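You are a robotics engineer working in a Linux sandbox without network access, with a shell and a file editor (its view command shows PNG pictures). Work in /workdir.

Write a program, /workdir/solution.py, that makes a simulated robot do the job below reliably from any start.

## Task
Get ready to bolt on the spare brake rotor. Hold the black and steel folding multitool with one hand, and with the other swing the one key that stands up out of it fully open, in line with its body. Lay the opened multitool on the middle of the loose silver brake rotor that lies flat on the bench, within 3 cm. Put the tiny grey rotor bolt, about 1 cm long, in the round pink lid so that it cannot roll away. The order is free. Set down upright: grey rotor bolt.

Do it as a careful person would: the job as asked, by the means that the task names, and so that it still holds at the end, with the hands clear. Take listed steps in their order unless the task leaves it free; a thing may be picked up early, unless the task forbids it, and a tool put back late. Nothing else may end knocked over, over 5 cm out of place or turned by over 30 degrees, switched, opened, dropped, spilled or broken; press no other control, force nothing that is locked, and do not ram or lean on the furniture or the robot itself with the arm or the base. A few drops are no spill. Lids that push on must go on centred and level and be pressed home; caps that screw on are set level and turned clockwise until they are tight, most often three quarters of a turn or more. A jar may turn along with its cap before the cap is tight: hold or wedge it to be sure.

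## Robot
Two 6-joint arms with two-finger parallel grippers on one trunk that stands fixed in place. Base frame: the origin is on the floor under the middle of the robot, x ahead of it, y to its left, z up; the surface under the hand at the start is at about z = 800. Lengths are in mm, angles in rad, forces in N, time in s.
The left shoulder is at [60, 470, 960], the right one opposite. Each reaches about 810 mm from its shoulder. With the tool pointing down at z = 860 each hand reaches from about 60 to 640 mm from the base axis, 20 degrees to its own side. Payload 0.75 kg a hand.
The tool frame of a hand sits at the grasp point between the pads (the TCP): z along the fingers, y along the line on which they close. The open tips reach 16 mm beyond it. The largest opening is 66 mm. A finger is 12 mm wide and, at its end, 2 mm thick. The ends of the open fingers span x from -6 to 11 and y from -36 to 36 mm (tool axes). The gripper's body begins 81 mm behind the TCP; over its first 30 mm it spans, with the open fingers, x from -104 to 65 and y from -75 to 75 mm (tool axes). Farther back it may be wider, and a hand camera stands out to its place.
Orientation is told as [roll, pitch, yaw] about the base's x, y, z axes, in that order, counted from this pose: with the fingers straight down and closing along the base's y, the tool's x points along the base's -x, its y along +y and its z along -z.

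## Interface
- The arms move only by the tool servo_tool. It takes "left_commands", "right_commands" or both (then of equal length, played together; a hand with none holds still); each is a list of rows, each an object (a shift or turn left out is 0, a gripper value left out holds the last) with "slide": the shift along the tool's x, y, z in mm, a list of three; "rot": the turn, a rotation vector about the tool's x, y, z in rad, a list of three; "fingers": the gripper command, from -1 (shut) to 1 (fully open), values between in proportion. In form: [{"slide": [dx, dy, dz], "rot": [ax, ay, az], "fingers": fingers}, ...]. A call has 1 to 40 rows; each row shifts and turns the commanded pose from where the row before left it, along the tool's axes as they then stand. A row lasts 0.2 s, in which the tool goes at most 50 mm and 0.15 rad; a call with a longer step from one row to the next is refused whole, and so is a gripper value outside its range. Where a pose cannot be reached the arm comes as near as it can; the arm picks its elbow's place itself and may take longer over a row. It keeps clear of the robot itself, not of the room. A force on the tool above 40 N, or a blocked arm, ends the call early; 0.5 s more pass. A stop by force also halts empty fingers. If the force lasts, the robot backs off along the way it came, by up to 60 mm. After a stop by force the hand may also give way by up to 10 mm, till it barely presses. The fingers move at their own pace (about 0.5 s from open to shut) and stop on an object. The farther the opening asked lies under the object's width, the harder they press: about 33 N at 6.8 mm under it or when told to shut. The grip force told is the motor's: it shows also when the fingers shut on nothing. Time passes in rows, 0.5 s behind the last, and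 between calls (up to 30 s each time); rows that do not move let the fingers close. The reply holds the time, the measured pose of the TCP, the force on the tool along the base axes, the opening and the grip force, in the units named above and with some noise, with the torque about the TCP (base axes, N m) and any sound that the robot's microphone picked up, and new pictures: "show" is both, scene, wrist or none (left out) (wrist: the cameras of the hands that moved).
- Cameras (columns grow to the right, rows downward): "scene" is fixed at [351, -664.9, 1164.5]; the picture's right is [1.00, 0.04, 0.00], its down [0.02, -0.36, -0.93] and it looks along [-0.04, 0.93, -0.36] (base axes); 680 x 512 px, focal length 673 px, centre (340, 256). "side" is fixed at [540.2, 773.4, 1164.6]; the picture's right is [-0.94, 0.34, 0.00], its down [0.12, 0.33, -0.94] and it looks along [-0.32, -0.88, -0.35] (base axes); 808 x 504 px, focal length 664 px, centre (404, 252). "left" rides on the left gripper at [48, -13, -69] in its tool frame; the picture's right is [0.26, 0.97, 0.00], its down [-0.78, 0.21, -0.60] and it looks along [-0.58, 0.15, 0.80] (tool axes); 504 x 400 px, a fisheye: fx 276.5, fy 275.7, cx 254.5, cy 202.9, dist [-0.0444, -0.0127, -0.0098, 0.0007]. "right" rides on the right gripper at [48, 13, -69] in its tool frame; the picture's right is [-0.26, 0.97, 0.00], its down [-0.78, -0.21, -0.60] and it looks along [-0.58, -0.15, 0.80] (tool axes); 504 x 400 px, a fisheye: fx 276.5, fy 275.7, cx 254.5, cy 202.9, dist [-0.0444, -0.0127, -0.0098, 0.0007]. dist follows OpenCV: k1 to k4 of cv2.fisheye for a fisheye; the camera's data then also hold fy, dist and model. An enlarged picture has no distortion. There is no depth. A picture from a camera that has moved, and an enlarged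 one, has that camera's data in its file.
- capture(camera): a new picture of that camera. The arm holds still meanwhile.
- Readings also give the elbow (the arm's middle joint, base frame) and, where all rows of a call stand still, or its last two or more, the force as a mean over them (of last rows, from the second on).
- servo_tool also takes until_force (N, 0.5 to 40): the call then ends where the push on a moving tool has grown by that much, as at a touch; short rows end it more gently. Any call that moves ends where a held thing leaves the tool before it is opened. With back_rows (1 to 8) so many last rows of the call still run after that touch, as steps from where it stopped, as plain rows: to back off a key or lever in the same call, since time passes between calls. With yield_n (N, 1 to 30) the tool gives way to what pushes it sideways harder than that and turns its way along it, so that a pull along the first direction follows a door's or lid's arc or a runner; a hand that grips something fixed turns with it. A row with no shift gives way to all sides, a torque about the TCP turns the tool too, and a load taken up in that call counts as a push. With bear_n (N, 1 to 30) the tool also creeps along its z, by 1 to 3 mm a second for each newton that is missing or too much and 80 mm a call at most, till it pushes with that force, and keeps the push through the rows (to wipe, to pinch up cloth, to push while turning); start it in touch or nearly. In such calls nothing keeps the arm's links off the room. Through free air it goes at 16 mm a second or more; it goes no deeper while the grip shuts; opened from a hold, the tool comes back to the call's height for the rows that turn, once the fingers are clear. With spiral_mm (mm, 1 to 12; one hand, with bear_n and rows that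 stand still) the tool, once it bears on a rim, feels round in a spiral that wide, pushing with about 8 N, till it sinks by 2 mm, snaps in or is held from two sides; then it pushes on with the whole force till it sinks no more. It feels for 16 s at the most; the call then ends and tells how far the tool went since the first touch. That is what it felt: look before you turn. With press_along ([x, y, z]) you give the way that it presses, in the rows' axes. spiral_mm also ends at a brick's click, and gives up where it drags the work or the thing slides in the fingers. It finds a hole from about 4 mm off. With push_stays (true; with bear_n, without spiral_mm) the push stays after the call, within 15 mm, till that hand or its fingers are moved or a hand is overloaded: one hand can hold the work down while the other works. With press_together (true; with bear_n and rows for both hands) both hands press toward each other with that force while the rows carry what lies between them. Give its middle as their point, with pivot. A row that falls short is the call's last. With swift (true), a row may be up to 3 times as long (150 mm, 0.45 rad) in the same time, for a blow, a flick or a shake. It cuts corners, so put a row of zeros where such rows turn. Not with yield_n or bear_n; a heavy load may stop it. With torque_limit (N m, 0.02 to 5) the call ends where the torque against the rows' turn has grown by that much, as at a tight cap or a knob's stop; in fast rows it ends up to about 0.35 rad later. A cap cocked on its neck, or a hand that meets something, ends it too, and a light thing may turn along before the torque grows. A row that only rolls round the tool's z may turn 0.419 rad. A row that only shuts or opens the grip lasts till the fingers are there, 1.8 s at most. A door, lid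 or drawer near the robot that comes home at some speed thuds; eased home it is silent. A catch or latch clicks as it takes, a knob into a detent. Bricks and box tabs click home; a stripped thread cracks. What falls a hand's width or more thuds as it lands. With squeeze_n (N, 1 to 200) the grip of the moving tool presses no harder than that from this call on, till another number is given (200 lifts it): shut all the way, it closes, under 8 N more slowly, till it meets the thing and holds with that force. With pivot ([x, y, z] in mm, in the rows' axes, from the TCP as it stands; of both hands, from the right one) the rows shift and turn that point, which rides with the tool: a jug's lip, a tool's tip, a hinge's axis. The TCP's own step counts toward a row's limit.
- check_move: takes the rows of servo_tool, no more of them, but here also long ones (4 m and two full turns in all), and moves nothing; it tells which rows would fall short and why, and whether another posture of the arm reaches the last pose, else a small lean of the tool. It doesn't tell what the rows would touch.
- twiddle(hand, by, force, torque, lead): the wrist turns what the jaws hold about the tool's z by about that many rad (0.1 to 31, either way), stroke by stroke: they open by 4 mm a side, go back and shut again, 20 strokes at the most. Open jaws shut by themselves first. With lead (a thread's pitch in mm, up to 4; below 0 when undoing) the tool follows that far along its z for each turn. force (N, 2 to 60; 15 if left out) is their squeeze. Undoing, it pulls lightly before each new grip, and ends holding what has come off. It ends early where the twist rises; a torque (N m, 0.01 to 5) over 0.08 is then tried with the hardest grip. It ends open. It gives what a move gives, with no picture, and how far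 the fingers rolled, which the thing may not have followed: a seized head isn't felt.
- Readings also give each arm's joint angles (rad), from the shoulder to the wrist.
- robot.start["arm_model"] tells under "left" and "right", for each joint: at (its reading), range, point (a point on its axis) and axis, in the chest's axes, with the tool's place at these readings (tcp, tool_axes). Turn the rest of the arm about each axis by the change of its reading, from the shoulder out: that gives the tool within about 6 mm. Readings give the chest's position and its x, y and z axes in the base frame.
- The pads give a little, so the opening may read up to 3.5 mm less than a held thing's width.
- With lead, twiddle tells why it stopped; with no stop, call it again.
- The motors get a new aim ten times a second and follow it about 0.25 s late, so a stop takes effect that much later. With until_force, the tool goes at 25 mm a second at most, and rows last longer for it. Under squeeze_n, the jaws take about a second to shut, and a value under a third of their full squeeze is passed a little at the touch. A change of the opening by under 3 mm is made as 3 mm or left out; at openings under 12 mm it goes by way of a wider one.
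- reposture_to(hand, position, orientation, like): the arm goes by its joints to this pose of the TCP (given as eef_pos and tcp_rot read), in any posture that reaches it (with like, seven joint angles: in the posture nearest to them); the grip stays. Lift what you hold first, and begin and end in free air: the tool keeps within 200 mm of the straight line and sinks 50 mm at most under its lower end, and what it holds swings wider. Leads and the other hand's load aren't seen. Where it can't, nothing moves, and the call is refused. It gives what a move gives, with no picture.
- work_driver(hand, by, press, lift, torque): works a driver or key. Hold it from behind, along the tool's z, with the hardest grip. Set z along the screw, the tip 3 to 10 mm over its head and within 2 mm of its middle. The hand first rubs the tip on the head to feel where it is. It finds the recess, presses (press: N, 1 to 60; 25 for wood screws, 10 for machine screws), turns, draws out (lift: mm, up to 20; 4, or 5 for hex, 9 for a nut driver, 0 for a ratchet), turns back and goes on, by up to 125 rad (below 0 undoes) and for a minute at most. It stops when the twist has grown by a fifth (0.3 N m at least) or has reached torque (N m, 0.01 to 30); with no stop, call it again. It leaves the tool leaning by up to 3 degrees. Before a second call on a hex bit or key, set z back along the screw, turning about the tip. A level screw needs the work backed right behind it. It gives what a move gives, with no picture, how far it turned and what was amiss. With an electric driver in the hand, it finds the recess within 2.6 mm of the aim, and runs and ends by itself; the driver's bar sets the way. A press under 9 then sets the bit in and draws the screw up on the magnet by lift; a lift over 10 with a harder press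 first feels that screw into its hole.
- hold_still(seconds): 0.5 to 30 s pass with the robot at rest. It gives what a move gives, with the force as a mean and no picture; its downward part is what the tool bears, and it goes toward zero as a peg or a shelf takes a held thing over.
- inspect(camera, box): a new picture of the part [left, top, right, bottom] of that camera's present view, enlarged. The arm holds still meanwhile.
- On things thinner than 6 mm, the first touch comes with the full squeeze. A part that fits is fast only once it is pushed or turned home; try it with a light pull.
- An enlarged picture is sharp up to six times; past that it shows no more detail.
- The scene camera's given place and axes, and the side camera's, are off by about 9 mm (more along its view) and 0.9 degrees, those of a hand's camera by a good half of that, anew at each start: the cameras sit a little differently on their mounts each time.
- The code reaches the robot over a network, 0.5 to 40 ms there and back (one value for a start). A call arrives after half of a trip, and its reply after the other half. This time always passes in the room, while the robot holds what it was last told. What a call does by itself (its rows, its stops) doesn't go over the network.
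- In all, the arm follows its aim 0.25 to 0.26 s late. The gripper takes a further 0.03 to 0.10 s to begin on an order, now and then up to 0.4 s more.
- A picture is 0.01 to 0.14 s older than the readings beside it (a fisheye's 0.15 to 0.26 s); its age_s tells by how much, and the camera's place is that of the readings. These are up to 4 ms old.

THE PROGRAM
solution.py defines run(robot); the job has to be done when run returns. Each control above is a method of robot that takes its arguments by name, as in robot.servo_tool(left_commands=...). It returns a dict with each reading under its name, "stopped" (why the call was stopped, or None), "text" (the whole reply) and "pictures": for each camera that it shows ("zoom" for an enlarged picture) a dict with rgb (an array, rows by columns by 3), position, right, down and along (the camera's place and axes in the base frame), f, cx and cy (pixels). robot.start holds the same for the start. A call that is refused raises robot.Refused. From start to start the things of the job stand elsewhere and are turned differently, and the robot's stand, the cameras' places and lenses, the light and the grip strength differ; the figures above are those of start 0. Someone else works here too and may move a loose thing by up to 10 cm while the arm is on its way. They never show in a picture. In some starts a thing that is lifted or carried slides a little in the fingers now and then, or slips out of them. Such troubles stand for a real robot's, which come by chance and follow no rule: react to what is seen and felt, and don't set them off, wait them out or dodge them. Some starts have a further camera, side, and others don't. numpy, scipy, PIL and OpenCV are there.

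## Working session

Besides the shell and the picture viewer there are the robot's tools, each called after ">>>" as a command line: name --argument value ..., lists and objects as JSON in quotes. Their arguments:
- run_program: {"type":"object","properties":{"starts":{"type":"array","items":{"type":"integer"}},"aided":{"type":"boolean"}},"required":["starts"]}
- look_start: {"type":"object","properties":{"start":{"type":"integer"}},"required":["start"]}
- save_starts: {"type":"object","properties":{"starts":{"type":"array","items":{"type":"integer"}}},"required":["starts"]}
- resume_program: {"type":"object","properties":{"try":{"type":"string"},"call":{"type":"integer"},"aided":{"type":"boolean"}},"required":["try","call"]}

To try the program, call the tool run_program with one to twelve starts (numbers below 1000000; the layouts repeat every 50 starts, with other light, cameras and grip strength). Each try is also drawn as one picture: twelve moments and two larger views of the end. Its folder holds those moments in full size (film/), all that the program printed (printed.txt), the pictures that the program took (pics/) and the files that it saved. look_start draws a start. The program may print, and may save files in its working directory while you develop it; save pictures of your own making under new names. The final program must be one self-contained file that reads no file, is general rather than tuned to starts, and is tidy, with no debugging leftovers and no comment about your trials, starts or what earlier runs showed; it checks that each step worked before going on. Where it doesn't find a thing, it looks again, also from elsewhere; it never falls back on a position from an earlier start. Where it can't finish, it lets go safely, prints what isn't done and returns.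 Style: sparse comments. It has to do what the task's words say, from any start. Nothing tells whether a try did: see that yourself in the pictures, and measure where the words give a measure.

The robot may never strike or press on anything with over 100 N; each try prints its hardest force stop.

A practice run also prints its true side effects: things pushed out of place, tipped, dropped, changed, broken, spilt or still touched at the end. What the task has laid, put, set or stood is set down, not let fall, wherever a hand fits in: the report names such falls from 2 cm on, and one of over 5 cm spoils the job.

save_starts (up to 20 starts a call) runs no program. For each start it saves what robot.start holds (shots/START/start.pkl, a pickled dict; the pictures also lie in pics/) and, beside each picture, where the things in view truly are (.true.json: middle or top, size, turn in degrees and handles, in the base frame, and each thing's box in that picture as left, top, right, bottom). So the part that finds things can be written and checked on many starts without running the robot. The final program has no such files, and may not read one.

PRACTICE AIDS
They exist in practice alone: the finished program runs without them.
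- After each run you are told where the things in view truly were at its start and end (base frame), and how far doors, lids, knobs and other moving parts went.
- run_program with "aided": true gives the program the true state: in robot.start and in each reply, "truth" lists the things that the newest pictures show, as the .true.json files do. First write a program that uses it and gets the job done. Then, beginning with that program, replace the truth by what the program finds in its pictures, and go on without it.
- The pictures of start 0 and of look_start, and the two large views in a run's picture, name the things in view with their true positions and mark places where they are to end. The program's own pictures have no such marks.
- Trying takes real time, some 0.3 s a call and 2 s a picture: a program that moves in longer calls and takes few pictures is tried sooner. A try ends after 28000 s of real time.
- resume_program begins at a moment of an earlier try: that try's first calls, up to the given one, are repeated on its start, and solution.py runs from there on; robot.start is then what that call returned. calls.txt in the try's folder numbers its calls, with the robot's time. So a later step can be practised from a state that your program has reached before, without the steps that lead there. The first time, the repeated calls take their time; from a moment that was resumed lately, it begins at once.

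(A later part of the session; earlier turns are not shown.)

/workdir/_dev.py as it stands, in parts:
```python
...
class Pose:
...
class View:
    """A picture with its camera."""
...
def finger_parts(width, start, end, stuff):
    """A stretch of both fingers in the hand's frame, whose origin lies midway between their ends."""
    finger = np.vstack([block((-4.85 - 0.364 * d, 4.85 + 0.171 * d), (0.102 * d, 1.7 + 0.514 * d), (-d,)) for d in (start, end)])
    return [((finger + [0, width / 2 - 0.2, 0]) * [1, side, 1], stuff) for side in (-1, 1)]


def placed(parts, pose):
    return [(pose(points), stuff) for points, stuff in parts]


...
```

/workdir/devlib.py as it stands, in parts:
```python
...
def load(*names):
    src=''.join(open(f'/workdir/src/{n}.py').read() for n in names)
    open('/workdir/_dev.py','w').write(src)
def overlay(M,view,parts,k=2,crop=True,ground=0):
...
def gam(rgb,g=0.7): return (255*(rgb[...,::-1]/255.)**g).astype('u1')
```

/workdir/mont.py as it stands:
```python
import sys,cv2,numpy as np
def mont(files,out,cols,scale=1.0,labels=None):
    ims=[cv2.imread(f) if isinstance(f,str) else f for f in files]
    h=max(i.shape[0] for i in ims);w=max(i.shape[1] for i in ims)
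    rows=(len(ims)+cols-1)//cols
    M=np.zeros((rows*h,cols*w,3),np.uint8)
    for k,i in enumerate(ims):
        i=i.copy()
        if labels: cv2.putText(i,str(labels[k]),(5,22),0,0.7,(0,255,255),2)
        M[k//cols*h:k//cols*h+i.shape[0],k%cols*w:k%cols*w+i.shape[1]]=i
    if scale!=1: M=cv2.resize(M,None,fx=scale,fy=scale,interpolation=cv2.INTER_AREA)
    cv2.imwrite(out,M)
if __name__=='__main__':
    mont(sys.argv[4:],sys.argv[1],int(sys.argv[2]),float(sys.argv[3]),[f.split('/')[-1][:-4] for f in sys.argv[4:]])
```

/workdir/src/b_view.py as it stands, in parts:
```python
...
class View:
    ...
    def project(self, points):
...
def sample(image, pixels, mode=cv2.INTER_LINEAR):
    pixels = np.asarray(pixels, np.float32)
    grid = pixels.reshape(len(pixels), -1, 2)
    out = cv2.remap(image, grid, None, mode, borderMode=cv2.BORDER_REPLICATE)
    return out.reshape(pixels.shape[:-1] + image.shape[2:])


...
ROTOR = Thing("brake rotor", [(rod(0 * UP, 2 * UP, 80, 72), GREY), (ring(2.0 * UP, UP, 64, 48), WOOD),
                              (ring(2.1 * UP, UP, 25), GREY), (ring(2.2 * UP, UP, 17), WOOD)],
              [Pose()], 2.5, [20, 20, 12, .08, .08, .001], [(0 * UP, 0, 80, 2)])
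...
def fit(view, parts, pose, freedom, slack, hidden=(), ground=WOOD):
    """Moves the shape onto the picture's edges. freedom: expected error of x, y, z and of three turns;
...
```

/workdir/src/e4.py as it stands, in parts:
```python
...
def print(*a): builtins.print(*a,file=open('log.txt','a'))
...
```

```bash
cd /workdir && wc -l runs/016_start13/log.txt && head -150 runs/016_start13/log.txt | cut -c1-220
```

```text
1279 runs/016_start13/log.txt
BOLT_STEP #0 t0
    #1 l t6 n15 at [ 277.9  408.8 1000.1] err [ 2.1 -0.1 -0.1] F [ 0 -2  0] w 65.9
ALIGN #1 t6 right pink lid
    #2 r t9 n17 at [ 262.2 -137.   967.8] err [-0.2  0.9 -1.1] F [0 3 1] w 65.9
   fit v0 fingers 0.80 by [-0.7 -6.   5.2] to [ 261.5 -143.   973. ] yaw -121 tilt 151.2
   fit v0 fingers 0.80 by [ 7.2 -4.6  8.1] to [ 261.5 -143.   973. ] yaw -121 tilt 151.2
   fit v0 fingers 0.79 by [-3.   1.6  8.1] to [ 261.5 -143.   973. ] yaw -121 tilt 151.2
   fit v0 fingers 0.32 by [ 5.4 -1.7 -6.8] to [ 265.3 -131.1  963.8] yaw -121 tilt 151.2
   fit v0 fingers 0.80 by [-8.5 -7.3  2.3] to [ 261.5 -143.   973. ] yaw -121 tilt 151.2
FIND #3 t9 right pink lid
    #4 r t11 n4 at [ 262.8 -138.3  964.4] err [ 2.1 -0.3  1.5] F [2 1 0] w 65.9
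   search v1 pink lid r35 0.0s [0.83, 0.0, 0.0, 0.0]
   fit v1 pink lid 0.96 by [ 0.4 -1.1 -2.7] to [314.  -78.5 797.3] yaw 0 tilt 0.3
  SPOT right pink lid (array([313. , -77.9, 800. ]), 0, 0) true [316.0, -74.0, 806.0] yaw -88.0 tilt 0 skew [0.2 0.3 0. ] 2.8
    #6 r t13 n6 at [ 306.4 -181.6  966.5] err [-0.2 -0.6  0.3] F [5 4 3] w 65.9
   search v2 pink lid r35 0.0s [0.84, 0.0, 0.0, 0.0]
   fit v2 pink lid 0.99 by [-3.1 -3.6  2. ] to [313.  -75.6 802. ] yaw -0 tilt 1.3
  SPOT right pink lid (array([316. , -72.9, 800. ]), 0, 0) true [316.0, -74.0, 806.0] yaw -88.0 tilt 0 skew [ 1.  -0.7  0. ] -1.1
    #8 r t15 n8 at [ 221.9 -127.4  966. ] err [ 0.2 -0.3  0.7] F [5 8 2] w 65.9
   search v3 pink lid r35 0.0s [0.88, 0.0, 0.0, 0.0]
   fit v3 pink lid 0.93 by [ 0.3 -1.  -2.8] to [319.2 -73.8 797.2] yaw 0 tilt 0.3
  SPOT right pink lid (array([319.3, -74.7, 800. ]), 0, 0) true [316.0, -74.0, 806.0] yaw -88.0 tilt 0 skew [ 0.8 -0.7  0. ] 2.0
FIND #9 t15 right pink lid
    #10 r t17 n6 at [ 267.7 -153.8  963.7] err [4.  0.5 1.3] F [-2 -2 -4] w 65.9
   search v4 pink lid r35 0.0s [0.87, 0.0, 0.0, 0.0]
   fit v4 pink lid 0.97 by [-2.5 -2.3  0.8] to [317.3 -74.9 800.8] yaw -0 tilt 0.2
  SPOT right pink lid (array([317.9, -74.7, 800. ]), 0, 0) true [316.0, -74.0, 806.0] yaw -88.0 tilt 0 skew [ 0.8 -0.9 -0.5] 0.9
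FIND #11 t17 right bolt
    #12 r t20 n11 at [ 430.1 -109.8  983.5] err [ 1.8 -0.9  2.4] F [-12 -11  -7] w 65.9
   search v5 bolt r35 0.1s [0.9, 0.04, 0.04, 0.02]
   fit v6 bolt 0.81 by [ 0.5 -0.  -1. ] to [463.2 -92.7 807.6] yaw 4 tilt 1.2
  SPOT right bolt (array([463.2, -92.7, 808.6]), 4, 1) true [464.0, -95.0, 805.0] yaw -66.0 tilt 0 skew [ 0.8 -0.9 -0.5] 1.9
PLAN_BOLT #14 t20 right [463.2 -92.7 808.6]
 -> plan_bolt [np.float64(0.75), np.float64(0.26)]
    #15 r t22 n8 at [ 447.2 -108.2  888.6] err [ 0.8 -0.4  2.5] F [-6 -5 -3] w 25.9
   search v7 bolt r20 0.0s [0.92, 0.04, 0.02, 0.01]
   fit v8 bolt 0.76 by [-1.4 -0.5  2. ] to [464.2 -96.2 810.6] yaw 4 tilt 0.7
  SPOT right bolt (array([464.2, -96.2, 808.6]), 4, 1) true [464.0, -95.0, 805.0] yaw -66.0 tilt 0 skew [ 0.8 -0.9 -0.5] -0.1
PLAN_BOLT #17 t22 right [464.2 -96.2 808.6]
 -> plan_bolt [np.float64(0.75), np.float64(0.26)]
    #18 r t24 n4 at [ 447.7 -110.3  884.6] err [1.3 0.9 5.3] F [ 3  3 -3] w 25.9
    #19 r t26 n6 at [ 455.9 -103.1  853. ] err [-1.1  0.6 -0.2] F [7 7 1] w 25.9
   search v9 bolt r25 0.1s [0.92, 0.04, 0.03, 0.02]
   fit v10 bolt 0.72 by [-0.2 -0.4  0.7] to [463.9 -97.2 809.3] yaw 8 tilt 1.4
  SPOT right bolt (array([463.9, -97.2, 808.6]), 8, 1) true [464.0, -95.0, 805.0] yaw -66.0 tilt 0 skew [ 0.8 -0.9 -0.5] -0.8
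    #22 r t28 n7 at [462.9 -98.7 825.6] err [-2.7 -0.4 -1.4] F [ 4  4 -1] w 25.9
    #23 r t29 n3 at [460.2 -98.  824.4] err [-0.9  2.  -0.6] F [-3 -2  0] w 25.9
    #24 r t30 n2 at [461.8 -99.6 824.7] err [-1.1 -0.3 -0.9] F [-5 -4 -2] w 25.9
   search v11 bolt r6 0.0s [0.91, 0.0, 0.0, 0.0]
   fit v12 bolt 0.72 by [-0.1 -0.3  0.4] to [463.8 -98.1 809. ] yaw 8 tilt 2.2
  SPOT right bolt (array([463.8, -98.1, 808.6]), 8, 2) true [464.0, -95.0, 805.0] yaw -66.0 tilt 0 skew [ 0.8 -0.9 -0.5] -1.2
    #27 r t31 n5 at [464.4 -97.1 808.4] err [-1.   0.4  0. ] F [ 2  3 -1] w 25.9
   search v13 bolt r6 0.0s [0.91, 0.0, 0.0, 0.0]
   fit v14 bolt 0.65 by [ 0.   0.3 -0.2] to [463.9 -98.4 808.4] yaw 8 tilt 2.1
  SPOT right bolt (array([463.9, -98.4, 808.6]), 8, 2) true [464.0, -95.0, 805.0] yaw -66.0 tilt 0 skew [ 0.8 -0.9 -0.5] -0.9
    #30 r t33 n4 at [462.7 -99.2 804.2] err [ 2.5  0.3 -0.6] F [-12 -10  -2] w 25.9
    #31 r t34 n3 at [463.1 -98.6 803. ] err [2.1 0.4 0.7] F [-8 -8 -1] w 25.9
    #32 r t35 n3 at [464.4 -97.7 804. ] err [0.4 0.1 0.2] F [3 2 0] w 25.9
TAKE #32 t35 right bolt [463.9 -98.4 808.6]  
    #33 r t37 n7 at [464.5 -97.7 804.1] err [0.3 0.1 0.1] F [ 2  1 -1] w 8.2
CARRY #33 t37 right [306.2 -92.6 806. ]
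    #34 r t40 n8 at [465.1 -96.8 824. ] err [-0.7  0.3  1.3] F [ 4  4 -1] w 8.2
    #35 r t43 n15 at [308.6 -92.6 828.4] err [-2.  -2.1 -3.1] F [ 1  2 -2] w 8.2
   fit v15 bolt 0.79 by [ 0.  -0.  -0.2] to [308.3 -93.3 832.8] yaw 22 tilt 1.8
  HELD [-0.3 -0.  -4.5] at [308.3 -93.3 832.8] 22 1.8 true [308.0, -90.0, 829.0] yaw -51.0 tilt 2
   search v16 pink lid r110 0.0s [0.41, 0.02, 0.0, 0.0]
   fit v17 pink lid 0.93 by [ 2.4  1.2 -0.2] to [317.2 -76.5 799.8] yaw 0 tilt 0.9
  SPOT right pink lid (array([317.2, -76.5, 800. ]), 0, 1) true [316.0, -74.0, 806.0] yaw -88.0 tilt 0 skew [ 0.8 -0.9 -0.5] -0.7
CARRY #38 t43 right [305.5 -94.4 806.2]
    #39 r t45 n4 at [304.1 -97.2 823.9] err [ 3.3 -0.4  0.6] F [-5 -8 -4] w 8.2
   fit v18 bolt 0.81 by [ 0.   0.  -0.1] to [303.9 -97.7 828.3] yaw 22 tilt 0.5
  HELD [-0.3 -0.1 -4.4] at [303.9 -97.7 828.3] 22 0.5 true [303.0, -94.0, 824.0] yaw -51.0 tilt 4
   search v19 pink lid r110 0.0s [0.36, 0.02, 0.0, 0.0]
   fit v20 pink lid 0.94 by [5.5 2.8 0.3] to [316.7 -76.7 800.3] yaw 0 tilt 1.1
  SPOT right pink lid (array([316.7, -76.7, 800. ]), 0, 1) true [316.0, -74.0, 806.0] yaw -88.0 tilt 0 skew [ 0.8 -0.9 -0.5] -1.0
PUT_DOWN #42 t45 right [304.9 -94.6 806.2]
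    #43 r t47 n6 at [304.1 -94.4 809.4] err [0.6 0.8 1.7] F [ 4  7 -2] w 8.2
    #44 r t48 n3 at [304.5 -95.8 809.8] err [ 1.4 -0.3  1.1] F [ 2  3 -2] w 8.2
    #45 r t49 n3 at [305.7 -92.2 814.6] err [-3.1  0.7 -2.8] F [5 9 0] w 8.2
    #46 r t50 n3 at [306.4 -94.8 812.4] err [-0.9 -1.3 -1. ] F [ 1  0 -1] w 8.2
    #47 r t51 n3 at [305.6 -94.9 810.3] err [-0.3 -0.7 -0.5] F [-3 -4 -2] w 8.2
    #48 r t52 n3 at [306.  -95.3 808.7] err [-0.1 -1.3 -0.5] F [ 1  2 -1] w 8.2
    #49 r t54 n3 at [305.3 -94.8 807. ] err [-0.1 -0.4 -0.3] F [-3 -5 -3] w 8.2
    #50 r t55 n3 at [306.5 -94.1 806.5] err [-1.6 -1.  -1. ] F [-1 -3 -1] w 8.2
    #51 r t56 n3 at [306.7 -93.5 806. ] err [-2.3 -0.9 -1.9] F [-3 -4  0] w 8.2
    #52 r t57 n3 at [306.4 -93.8 806. ] err [-2.2 -0.7 -3.4] F [-2 -2  1] w 8.2
    #53 r t58 n4 at [305.9 -94.4 806. ] err [-1.5 -0.7 -3.6] F [-3 -7 -1] w 24.6
 -> bolt_step None
BOLT_STEP #53 t58
ALIGN #53 t58 right pink lid
FIND #53 t58 right pink lid
    #54 r t60 n8 at [ 297.5 -109.9  889.6] err [-0.2 -0.9  0.5] F [ 0 -1 -2] w 24.6
    #55 r t63 n8 at [ 266.6 -153.4  969.6] err [-0.9  0.1 -2.7] F [-1 -1 -1] w 65.9
   search v21 pink lid r35 0.0s [0.86, 0.0, 0.0, 0.0]
   fit v21 pink lid 0.97 by [-1.1 -0.8 -1.9] to [318.6 -74.6 798.1] yaw 0 tilt 0.3
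  SPOT right pink lid (array([317.7, -74.7, 800. ]), 0, 0) true [316.0, -74.0, 806.0] yaw -88.0 tilt 0 skew [ 0.8 -0.6 -0.5] 1.2
FIND #56 t63 right bolt
    #57 r t65 n8 at [ 290.7 -118.3  986.6] err [ 0.3 -0.2  1.2] F [-4 -7 -6] w 65.9
   search v22 bolt r35 0.1s [0.86, 0.08, 0.07, 0.06]
   fit v23 bolt 0.66 by [-0.1  0.  -1. ] to [302.5 -90.7 809.6] yaw 0 tilt 2.4
  SPOT right bolt (array([302.5, -90.7, 810.6]), 0, 2) true [305.0, -91.0, 807.0] yaw -53.0 tilt 0 skew [ 0.8 -0.6 -0.5] 2.2
 -> bolt_step True
MULTITOOL_STEP #59 t65
    #60 r t69 n17 at [ 279.6 -407.7 1001.9] err [ 0.4  1.2 -1.9] F [-2  0  1] w 65.9
ALIGN #60 t69 left brake rotor
    #61 l t72 n13 at [344.3 258.3 965.7] err [ 1.5 -0.5  0.3] F [-5  2 -4] w 65.9
   fit v24 fingers 0.73 by [-4.7  6.4  2. ] to [339.6 264.7 967.7] yaw 143 tilt 151.7
   fit v24 fingers 0.73 by [-4.  -1.6  4.9] to [339.6 264.7 967.7] yaw 143 tilt 151.7
   fit v24 fingers 0.09 by [ 7.9 -3.7 -8.1] to [344.3 253.  954.8] yaw 143 tilt 151.7
   fit v24 fingers 0.08 by [-9.8  3.1 13.5] to [342.4 263.  982. ] yaw 143 tilt 151.7
   fit v24 fingers 0.20 by [  6.6  -0.2 -10. ] to [351.5 250.2 958.6] yaw 143 tilt 151.7
FIND #62 t72 left brake rotor
    #63 l t74 n4 at [345.6 257.8 966.7] err [-0.1 -0.2  0.1] F [ 0  0 -1] w 65.9
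   search v25 brake rotor r35 0.0s [0.38, 0.0, 0.0, 0.0]
   fit v25 brake rotor 0.63 by [  8.   -6.5 -10.3] to [424.3 197.3 789.7] yaw 0 tilt 3.9
  SPOT left brake rotor (array([428.6, 184.9, 800. ]), 0, 0) true [426.0, 185.0, 801.0] yaw -38.0 tilt 0 skew [-3.7 -1.3  0. ] 3.9
    #65 l t75 n6 at [325.6 202.5 965.1] err [1.7 0.8 0.9] F [-3  4 -5] w 65.9
   search v26 brake rotor r35 0.0s [0.77, 0.0, 0.0, 0.0]
   fit v26 brake rotor 0.63 by [-3.4 -0.1  3.5] to [435.2 187.3 803.5] yaw 0 tilt 0.8
  SPOT left brake rotor (array([432.6, 187.6, 800. ]), 0, 0) true [426.0, 185.0, 801.0] yaw -38.0 tilt 0 skew [-3.6 -0.5  0. ] 2.0
    #67 l t78 n8 at [386.1 279.4 965.3] err [ 1.  -1.3  1.1] F [-6  2 -6] w 65.9
   search v27 brake rotor r35 0.0s [0.69, 0.0, 0.0, 0.0]
   fit v27 brake rotor 0.59 by [ 1.7 -2.1 -3.1] to [421.7 185.5 796.9] yaw 0 tilt 1.2
  SPOT left brake rotor (array([425.5, 184.8, 800. ]), 0, 0) true [426.0, 185.0, 801.0] yaw -38.0 tilt 0 skew [-3.9 -1.6 -0. ] 4.0
FIND #68 t78 left multitool
    #69 l t81 n12 at [389.1  99.8 966. ] err [-1.  -0.4  1.4] F [ 1 -1  0] w 65.9
   search v28 multitool r35 0.1s [0.7, 0.01, -0.0, 0.0]
   fit v29 multitool 0.64 by [-1.9  1.2  0.7] to [466.4  22.7 807.7] yaw 92 tilt 1.8
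   fit v29 multitool 0.64 by [-0.1  0.   0.1] to [466.3  22.7 807.8] yaw 92 tilt 1.8
   fit v29 multitool 0.73 by [ 0.2 -0.1 -0.1] to [466.6  22.6 807.6] yaw -88 tilt 2.2
   key v29 46 clarity 0.79 body yaw 92 true [455.0, 17.0, 807.0] yaw -90.0 tilt 0 key 70.0
   key v29 71 clarity 0.89 body yaw -88 true [455.0, 17.0, 807.0] yaw -90.0 tilt 0 key 70.0
  SPOT left multitool (array([459.8,  24.1, 807. ]), -88, 0) true [455.0, 17.0, 807.0] yaw -90.0 tilt 0 key 70.0 skew [-3.2  0.4  3.9] 7.0
    #72 l t85 n19 at [ 281.7  407.6 1002. ] err [-1.7 -1.3 -2. ] F [ 6 -4  4] w 65.9
ALIGN #72 t85 right pink lid
ALIGN #72 t85 left brake rotor
FIND #72 t85 left brake rotor
    #73 l t88 n13 at [358.5 244.3 967.3] err [ 1.   0.6 -1.2] F [-4  3 -5] w 65.9
   search v30 brake rotor r35 0.0s [0.72, 0.0, 0.0, 0.0]
   fit v30 brake rotor 0.60 by [ 0.1 -0.9  0.4] to [427.  192.  800.4] yaw 0 tilt 1.9
  SPOT left brake rotor (array([432.7, 190.8, 800. ]), 0, 0) true [426.0, 185.0, 801.0] yaw -38.0 tilt 0 skew [-3.7 -1.4  3.8] 3.9
    #75 l t92 n14 at [457.5 109.4 887.6] err [2.7 1.3 0.8] F [0 1 1] w 57.9
    #76 l t93 n4 at [455.3 106.7 887.6] err [ 0.7 -1.   1. ] F [-5  3  0] w 57.9
   search v31 multitool r25 0.1s [0.72, 0.01, 0.0, 0.0]
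   fit v32 multitool 0.56 by [0.4 2.  1.1] to [452.4  11.8 808.1] yaw 91 tilt 1.8
   fit v32 multitool 0.75 by [-0.1 -0.4 -0.2] to [452.3  11.4 807.9] yaw -90 tilt 1.4
  SPOT left multitool (array([451.8,  13.7, 807. ]), -90, 0) true [455.0, 17.0, 807.0] yaw -90.0 tilt 0 key 70.0 skew [-2.3 -1.1  3.8] 5.4
    #79 l t96 n12 at [452.   54.2 838.5] err [-0.1  0.5  0.6] F [-5  3  0] w 57.9
   search v33 multitool r6 0.1s [0.73, 0.0, 0.0, 0.0]
   fit v33 multitool 0.56 by [-0.1  1.5  0.7] to [450.4  13.9 807.7] yaw 90 tilt 0.8
```

View /workdir/runs/016_start13/film.png

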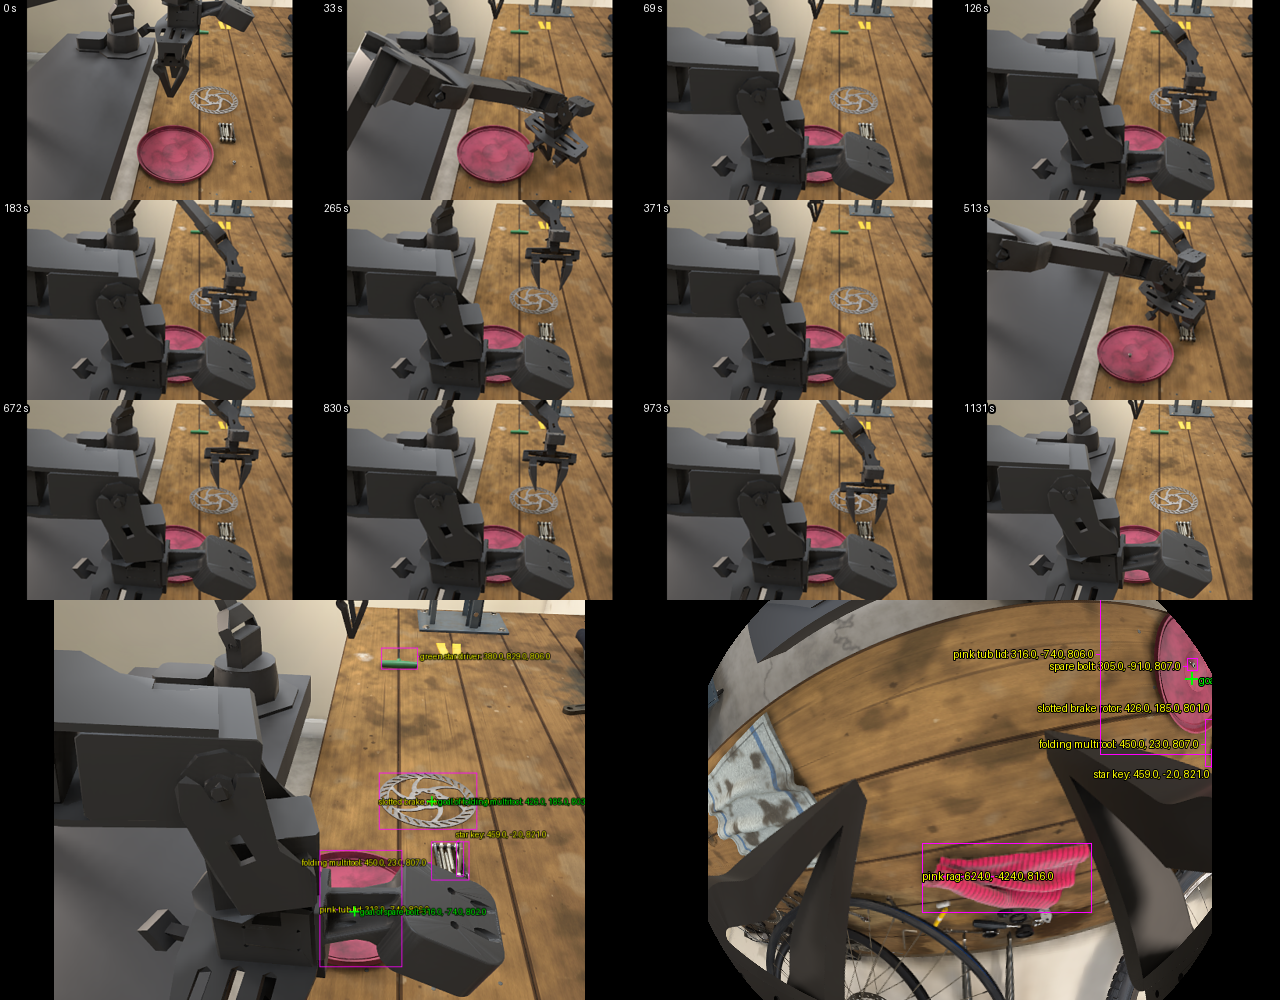

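```bash
cd /workdir && sed -n 150,215p runs/016_start13/log.txt | cut -c1-200; grep -n "TROUBLE\|STROKE\|TAKE" runs/016_start13/log.txt | cut -c1-120 | head -50
```

```text
   fit v33 multitool 0.56 by [-0.1  1.5  0.7] to [450.4  13.9 807.7] yaw 90 tilt 0.8
   fit v33 multitool 0.70 by [-0.1 -0.1 -0. ] to [450.3  13.9 807.6] yaw -90 tilt 0.6
  SPOT left multitool (array([450.1,  14.2, 807. ]), -90, 0) true [455.0, 17.0, 807.0] yaw -90.0 tilt 0 key 70.0 skew [-1.8 -0.8  3.8] 5.1
    #81 l t98 n7 at [450.6  35.5 815.3] err [0.2 0.7 0.8] F [-8  4  1] w 57.9
   search v34 multitool r6 0.1s [0.74, 0.0, 0.0, 0.0]
   fit v34 multitool 0.59 by [ 0.7  1.1 -0.1] to [449.4  14.  806.9] yaw 90 tilt 0.4
   fit v34 multitool 0.73 by [ 0.1 -0.   0.1] to [449.5  14.  807.1] yaw -90 tilt 0.2
  SPOT left multitool (array([449.6,  14. , 807. ]), -90, 0) true [455.0, 17.0, 807.0] yaw -90.0 tilt 0 key 70.0 skew [-1.8 -1.   3.8] 5.0
    #83 l t100 n6 at [447.9  25.4 804.8] err [-0.7 -1.6  0.2] F [-10   7   1] w 57.9
    #84 l t101 n2 at [450.2  24.8 807.5] err [-2.8  0.7 -1.6] F [-14  11   3] w 57.9
    #85 l t102 n3 at [450.9  25.7 806. ] err [-1.2  1.4 -0.9] F [ 7 -5  1] w 57.9
    #86 l t104 n2 at [450.1  26.  804.9] err [-0.2  0.5 -0.3] F [ 7 -6  0] w 57.9
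    #87 l t104 n2 at [449.7  26.2 804.5] err [ 0.2  0.2 -0.1] F [10 -5  1] w 57.9
TAKE #87 t104 left multitool [449.6  14.  807. ]  
    #88 l t107 n7 at [448.9  26.5 804.5] err [ 0.4 -0.6 -0.3] F [-6  4  1] w 38.4
SWING_KEY #88 t107
    push 12.0
    #89 l t109 n5 at [448.7  26.6 804.6] err [ 0.  -0.2 -0.1] F [ 5 -3  9] w 38.4
    #90 r t114 n22 at [421.  -59.7 902.4] err [-1.8 -0.5 -0.8] F [4 5 4] w 65.9
   search v35 multitool r20 0.1s [0.45, 0.0, 0.0, 0.0]
   fit v35 multitool 0.66 by [-1.3 -2.   1.8] to [457.4  15.9 808.8] yaw 90 tilt 1.3
   fit v35 multitool 0.75 by [ 0.  -0.2  0.3] to [457.4  15.7 809.1] yaw -90 tilt 1.1
  SPOT right multitool (array([456.9,  13.5, 807. ]), -90, 0) true [454.0, 17.0, 807.0] yaw -90.0 tilt 0 key 70.0 skew [-0.3 -0.3 -0.5] 1.8
   key v36 72 clarity 0.88 body yaw -90 true [454.0, 17.0, 807.0] yaw -90.0 tilt 0 key 70.0
STROKE #92 t114 1.22 2.36
    #93 r t117 n12 at [464.8 -41.6 888.8] err [1.6 0.3 0.3] F [4 2 2] w 22.2
    #94 r t118 n4 at [465.  -39.5 888.6] err [ 0.1  0.1 -0.2] F [-7 -4  1] w 22.2
   search v37 multitool r25 0.1s [0.36, 0.0, 0.0, 0.0]
   fit v38 multitool 0.49 by [-0.4 -8.7  5.7] to [456.5  17.8 812.7] yaw 90 tilt 2.9
  SPOT right multitool None true [454.0, 17.0, 807.0] yaw -90.0 tilt 0 key 70.0 skew [-0.3 -0.3 -0.5] 1.8
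TROUBLE the multitool is no longer where it was
RECOVER #96 t118
    #97 r t121 n4 at [464.7 -39.4 888.7] err [-0.1  0.4 -0.2] F [1 1 1] w 38.2
    #98 r t126 n24 at [ 279.7 -408.7  999.1] err [0.3 0.2 0.9] F [0 0 0] w 65.9
    #99 l t128 n4 at [444.9  27.4 804.4] err [ 0.8 -3.9 -0.6] F [ 0  1 13] w 53.4
    #100 l t130 n9 at [444.9  98.8 880.5] err [ 6.9 -1.8  6.7] F [ 5 -4 -4] w 54.6
    #101 l t135 n23 at [ 279.6  409.2 1002.8] err [ 0.4  0.3 -2.8] F [1 0 1] w 65.6
MULTITOOL_STEP #101 t135
ALIGN #101 t135 left brake rotor
FIND #101 t135 left multitool
    #102 l t140 n20 at [389.6  83.7 967.3] err [-0.3 -0.  -0.4] F [ 2 -1  2] w 65.6
   search v39 multitool r35 0.1s [0.7, 0.03, 0.0, 0.0]
   fit v40 multitool 0.63 by [ 1.6 -1.4 -2.3] to [462.   28.6 804.7] yaw 92 tilt 1.8
   fit v40 multitool 0.64 by [-0.   0.   0.1] to [462.   28.6 804.8] yaw 92 tilt 1.8
   fit v40 multitool 0.74 by [ 0.4 -0.2 -0.3] to [462.4  28.4 804.4] yaw -88 tilt 2.0
   key v40 60 clarity 0.78 body yaw 92 true [454.0, 17.0, 807.0] yaw -90.0 tilt 0 key 70.0
   key v40 71 clarity 0.87 body yaw -88 true [454.0, 17.0, 807.0] yaw -90.0 tilt 0 key 70.0
  SPOT left multitool (array([458.1,  23.9, 807. ]), -88, 0) true [454.0, 17.0, 807.0] yaw -90.0 tilt 0 key 70.0 skew [-3.2  0.4  3.9] 7.9
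    #105 l t145 n20 at [ 279.3  408.9 1000.4] err [ 0.7  0.  -0.4] F [ 5 -3  3] w 65.6
ALIGN #105 t145 right pink lid
ALIGN #105 t145 left brake rotor
FIND #105 t145 left brake rotor
    #106 l t148 n13 at [359.2 244.6 967.7] err [-0.4 -1.  -0.9] F [-3  1  0] w 65.6
   search v41 brake rotor r35 0.0s [0.73, 0.0, 0.0, 0.0]
   fit v41 brake rotor 0.60 by [-0.4  0.6  1.3] to [427.3 191.4 801.3] yaw 0 tilt 1.8
  SPOT left brake rotor (array([432.8, 190.4, 800. ]), 0, 0) true [426.0, 185.0, 801.0] yaw -38.0 tilt 0 skew [-3.6 -1.3  3.8] 3.9
    #108 l t151 n14 at [453.7 108.2 888.8] err [ 1.3 -1.7  0.5] F [-12   5  -2] w 57.6
    #109 l t153 n4 at [456.3 107.4 886.7] err [1.9 0.9 1.1] F [-3  2  0] w 57.6
   search v42 multitool r25 0.1s [0.72, 0.01, 0.0, 0.0]
   fit v43 multitool 0.59 by [0.8 3.3 1.1] to [451.2  12.9 808.1] yaw 90 tilt 1.4
   fit v43 multitool 0.75 by [-0.  -0.3 -0. ] to [451.1  12.7 808.1] yaw -90 tilt 1.5
  SPOT left multitool (array([451. ,  15.1, 807. ]), -90, 0) true [454.0, 17.0, 807.0] yaw -90.0 tilt 0 key 70.0 skew [-2.1 -1.3  3.8] 5.5
    #112 l t156 n12 at [451.9  56.1 840. ] err [-0.6  0.9 -0.8] F [-4  3  2] w 57.6
   search v44 multitool r6 0.1s [0.73, 0.0, 0.0, 0.0]
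   fit v44 multitool 0.59 by [0.1 1.8 0.7] to [449.8  14.4 807.7] yaw 90 tilt 0.4
   fit v44 multitool 0.71 by [-0.1 -0.   0. ] to [449.7  14.3 807.8] yaw -90 tilt 0.1
59:TAKE #32 t35 right bolt [463.9 -98.4 808.6]  
163:TAKE #87 t104 left multitool [449.6  14.  807. ]  
174:STROKE #92 t114 1.22 2.36
180:TROUBLE the multitool is no longer where it was
225:TAKE #118 t162 left multitool [448.9  14.5 807. ]  
236:STROKE #123 t171 1.22 2.36
242:TROUBLE the multitool is no longer where it was
288:TAKE #150 t220 left multitool [449.3  14.4 807. ]  
299:STROKE #155 t229 1.22 2.36
305:TROUBLE the multitool is no longer where it was
349:TAKE #180 t275 left multitool [448.7  14.6 807. ]  
360:STROKE #185 t284 1.22 2.36
366:TROUBLE the multitool is no longer where it was
411:TAKE #211 t331 left multitool [449.2  14.3 807. ]  
422:STROKE #216 t341 1.22 2.36
428:TROUBLE the multitool is no longer where it was
474:TAKE #243 t389 left multitool [450.5  14.8 807. ]  
485:STROKE #248 t398 1.22 2.36
491:TROUBLE the multitool is no longer where it was
534:TAKE #272 t444 left multitool [450.6  14.7 807. ]  
545:STROKE #277 t453 1.22 2.36
551:TROUBLE the multitool is no longer where it was
600:TAKE #307 t504 left multitool [449.   15.2 807. ]  
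611:STROKE #312 t513 1.22 2.36
617:TROUBLE the multitool is no longer where it was
661:TAKE #337 t560 left multitool [448.5  16.1 807. ]  
672:STROKE #342 t569 1.22 2.36
678:TROUBLE the multitool is no longer where it was
735:TAKE #372 t625 left multitool [448.4  16.  807. ]  
746:STROKE #377 t634 1.22 2.36
752:TROUBLE the multitool is no longer where it was
802:TAKE #408 t686 left multitool [448.8  16.4 807. ]  
813:STROKE #413 t695 1.22 2.36
819:TROUBLE the multitool is no longer where it was
869:TAKE #444 t748 left multitool [449.2  16.  807. ]  
880:STROKE #449 t757 1.22 2.36
886:TROUBLE the multitool is no longer where it was
933:TAKE #477 t806 left multitool [449.1  17.7 807. ]  
944:STROKE #482 t815 1.22 2.36
950:TROUBLE the multitool is no longer where it was
998:TAKE #511 t864 left multitool [447.3  18.8 807. ]  
1009:STROKE #516 t873 1.22 2.36
1015:TROUBLE the multitool is no longer where it was
1059:TAKE #541 t920 left multitool [446.1  19.4 807. ]  
1070:STROKE #546 t929 1.22 2.36
1076:TROUBLE the multitool is no longer where it was
1120:TAKE #571 t975 left multitool [445.1  19.5 807. ]  
1131:STROKE #576 t984 1.22 2.36
1137:TROUBLE the multitool is no longer where it was
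1182:TAKE #602 t1032 left multitool [444.2  19.3 807. ]  
```

```bash
cd /workdir && cat > vlib.py <<'E'
from devlib import *
load('a_geom','b_view','c_arm','d_job')
import _dev as M
def views(run):
    if isinstance(run,int): run=glob.glob(f'/workdir/runs/{run:03d}_*')[0]
    return pickle.load(open(run+'/views.pkl','rb'))
def V(d):
    rgb=cv2.imdecode(d['jpg'],1)
    data=dict(rgb=rgb,f=d['f'][0],fy=d['f'][1],cx=d['centre'][0]+.5,cy=d['centre'][1]+.5)
    if d['dist'] is not None: data.update(model='fisheye',dist=d['dist'])
    v=M.View(data,M.Pose(*d['cam'])); v.d=d; v.hand=M.Pose(*d['hand'])
    v.fingers=M.placed(M.finger_parts(d['w']-1,-1,62,M.HIDDEN),v.hand)
    return v
PARTS={t.name:t.parts for t in (M.LID,M.ROTOR,M.MULTITOOL,M.BOLT)}
def show(d,k=1,crop=False,which=-1):
    v=V(d)
    if d['fits'] and d['fits'][which][0] in PARTS:
        n,_,p,s,g=d['fits'][which]
        return overlay(M,v,M.placed(PARTS[n],M.Pose(*p))+v.fingers,k,crop,g)
    return cv2.resize(gam(v.rgb),None,fx=k,fy=k)
if __name__=='__main__':
    vs=views(int(sys.argv[1])); ids=[int(a) for a in sys.argv[2:]]
    ims=[show(vs[i]) for i in ids]
    ims=[cv2.resize(i,None,fx=600/max(i.shape[:2]),fy=600/max(i.shape[:2]),interpolation=cv2.INTER_AREA if max(i.shape)>600 else cv2.INTER_CUBIC) for i in ims]
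    mont(ims,'v/a.png',min(3,len(ids)) if len(ids)!=4 else 2,1.0 if len(ids)<=6 else 0.7,ids)
E
python3 vlib.py 16 34 35 36 37 38 14
```

```text
(no output)
```

View /workdir/v/a.png

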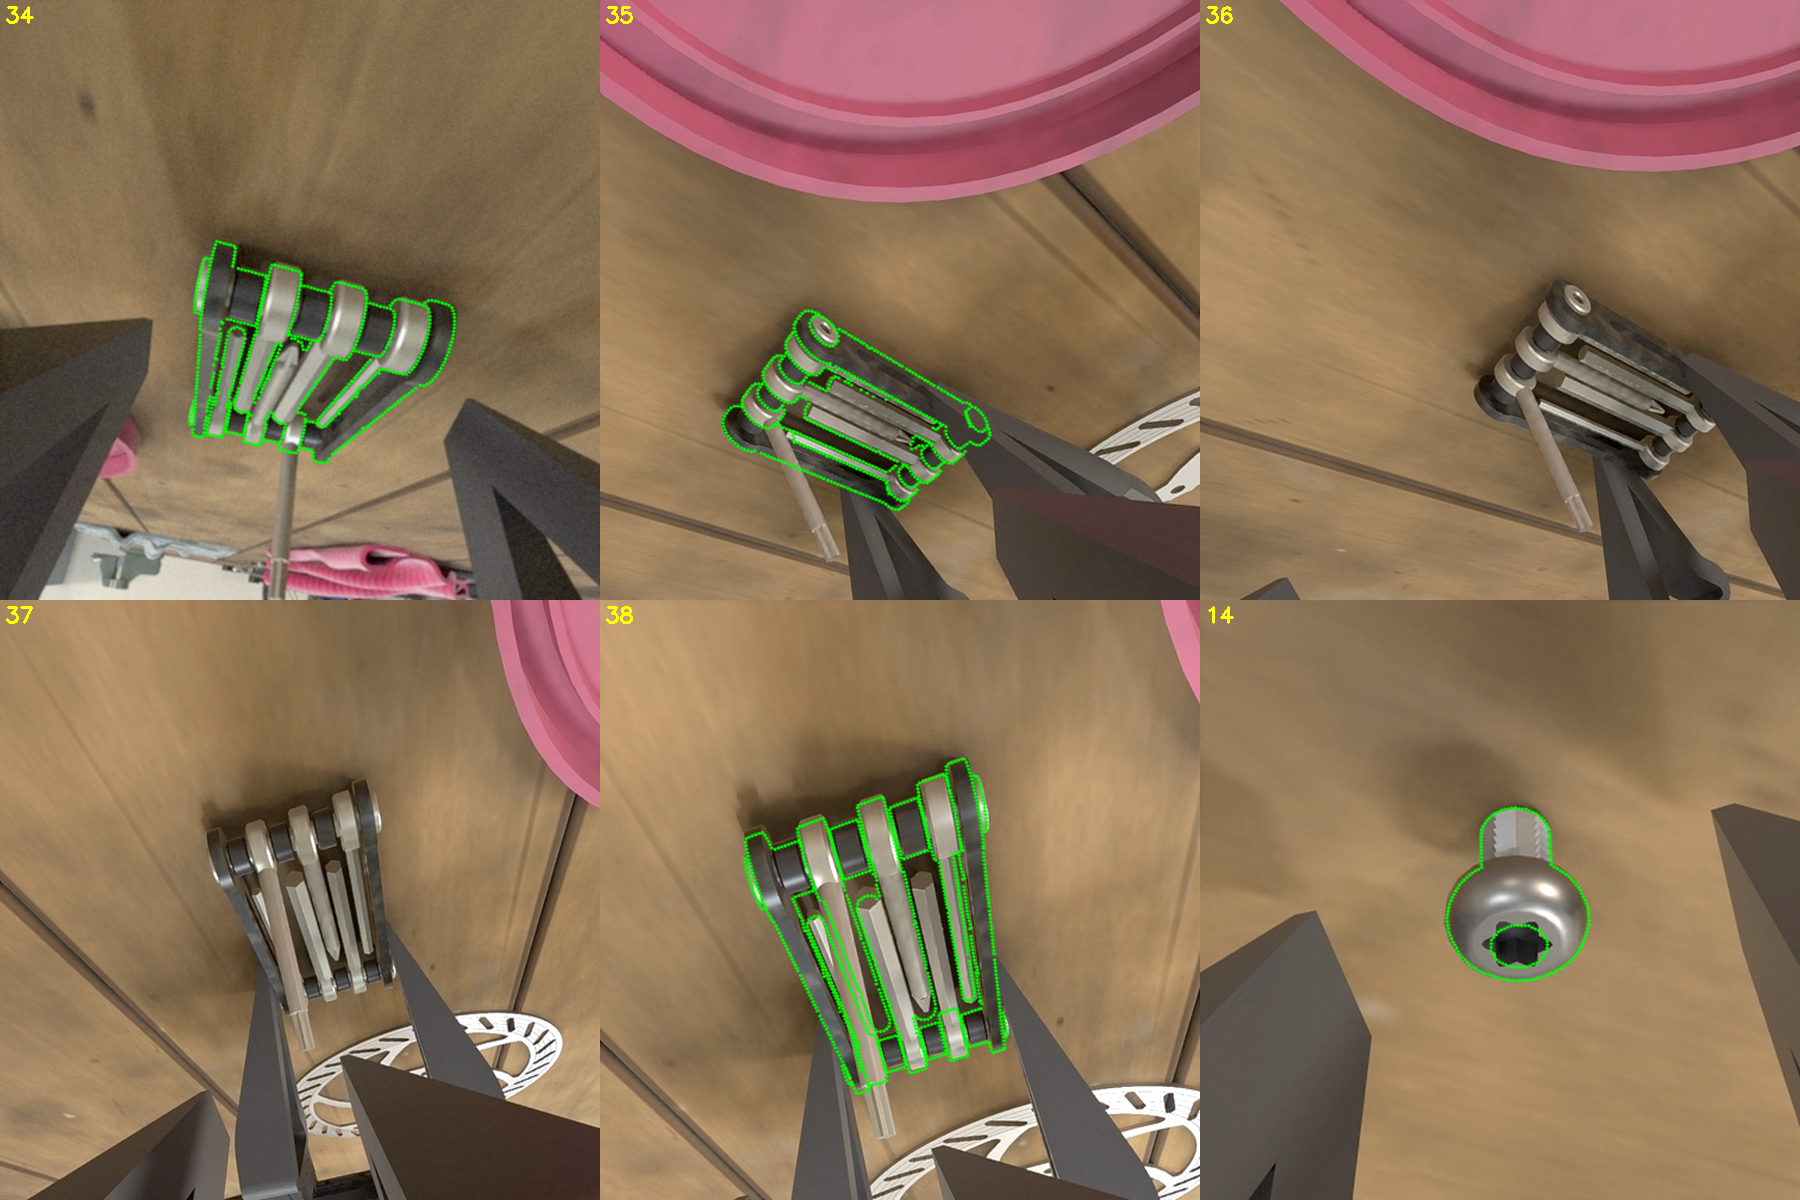

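```bash
cd /workdir && python3 vlib.py 16 25 26 27 24 29 17
```

```text
(no output)
```

View /workdir/v/a.png

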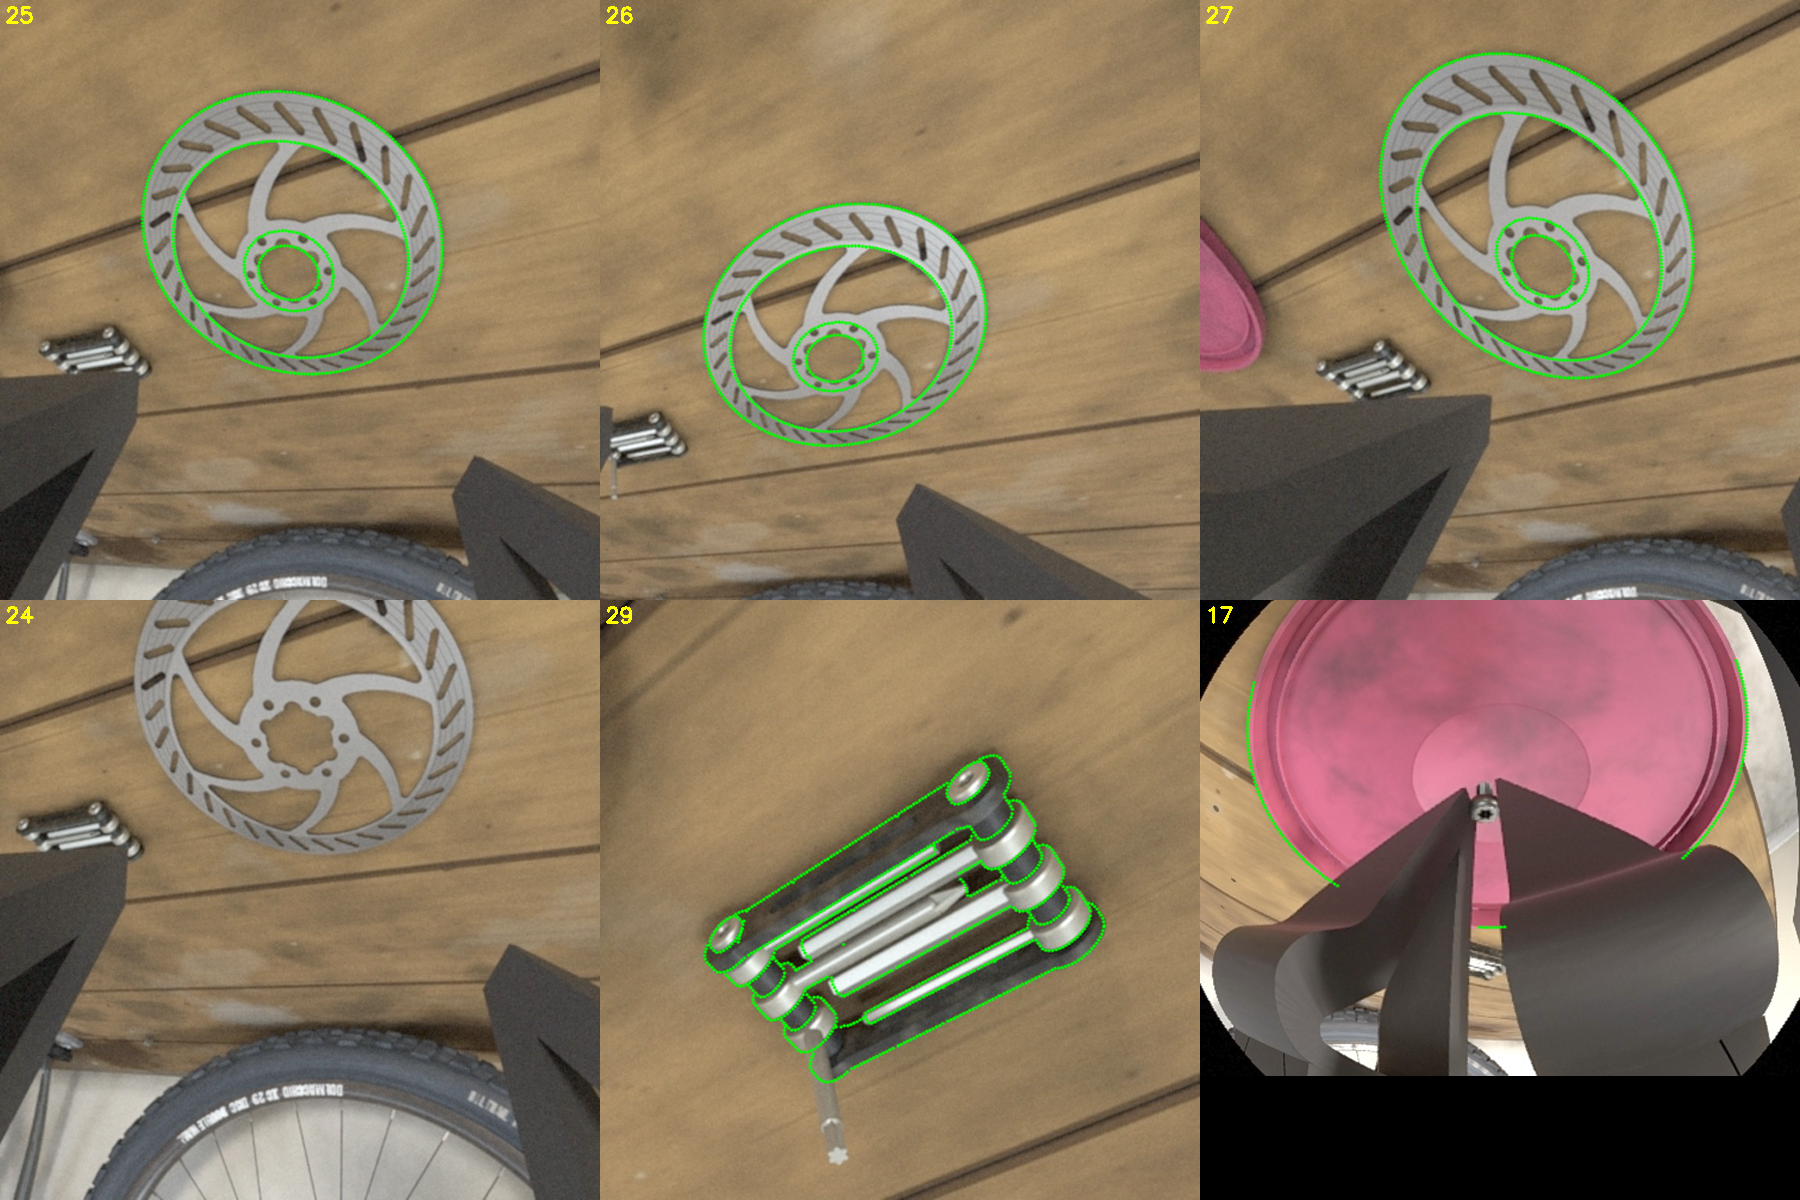

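```bash
cd /workdir && cat > t1.py <<'E'
from vlib import *
vs=views(16); ims=[]
for i in (25,27,30):
    v=V(vs[i]); p=M.Pose(*vs[i]['fits'][-1][2])
    parts=M.ROTOR.parts[:1]
    p,s=M.fit(v,parts,p,M.ROTOR.freedom,5,v.fingers); print(s,p.p,np.degrees(p.tilt))
    r=np.arange(10,86,0.5); a=np.linspace(0,2*np.pi,720)
    P=p(np.stack([r[:,None]*np.cos(a),r[:,None]*np.sin(a),2+0*r[:,None]*a],-1))
    t=M.sample(v.tones,v.project(P))[...,1]
    print(np.round((t>(np.percentile(t,10)+np.percentile(t,90))/2).mean(1)[::2],1))
    ims.append(cv2.resize(gam(M.sample(v.rgb,v.project(P))),None,fx=2,fy=2))
mont(ims,'v/a.png',1)
E
python3 t1.py
```

```text
1.0 [424.22 197.34 789.98] 3.9479351281159585
[0.  0.  0.  0.  0.  0.  0.3 0.6 0.7 0.9 1.  1.  0.9 1.  1.  1.  1.  1.  1.  1.  0.7 0.4 0.4 0.3 0.3 0.3 0.3 0.3 0.3 0.3 0.3 0.3 0.2 0.2 0.2 0.2 0.2 0.2 0.2 0.2 0.2 0.2 0.2 0.2 0.2 0.2 0.2 0.2 0.2
 0.2 0.2 0.2 0.4 0.8 1.  1.  1.  1.  0.9 0.9 0.9 0.9 0.9 0.9 0.9 0.9 1.  1.  1.  1.  0.6 0.  0.  0.  0.  0. ]
1.0 [421.72 185.58 796.97] 1.1339795812455697
[0.  0.  0.  0.  0.  0.  0.3 0.6 0.7 0.9 1.  1.  0.9 1.  1.  1.  1.  1.  1.  1.  0.7 0.4 0.4 0.3 0.3 0.3 0.3 0.3 0.3 0.3 0.3 0.3 0.2 0.2 0.2 0.2 0.2 0.2 0.2 0.2 0.2 0.2 0.2 0.2 0.2 0.2 0.2 0.2 0.2
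 0.2 0.2 0.2 0.4 0.8 1.  1.  1.  1.  0.9 0.9 0.9 0.9 0.9 0.9 0.9 0.9 1.  1.  1.  1.  0.6 0.  0.  0.  0.  0. ]
1.0 [426.96 192.06 800.52] 1.7860280310730663
[0.  0.  0.  0.  0.  0.  0.3 0.6 0.7 0.8 1.  0.9 0.9 0.9 1.  1.  1.  1.  1.  1.  0.7 0.4 0.4 0.3 0.3 0.3 0.3 0.3 0.3 0.3 0.3 0.3 0.2 0.2 0.2 0.2 0.2 0.2 0.2 0.2 0.2 0.2 0.2 0.2 0.2 0.2 0.2 0.2 0.2
 0.1 0.2 0.2 0.3 0.8 1.  1.  1.  1.  0.9 0.9 0.9 0.9 0.9 0.9 0.9 0.9 1.  1.  1.  1.  0.6 0.  0.  0.  0.  0. ]
```

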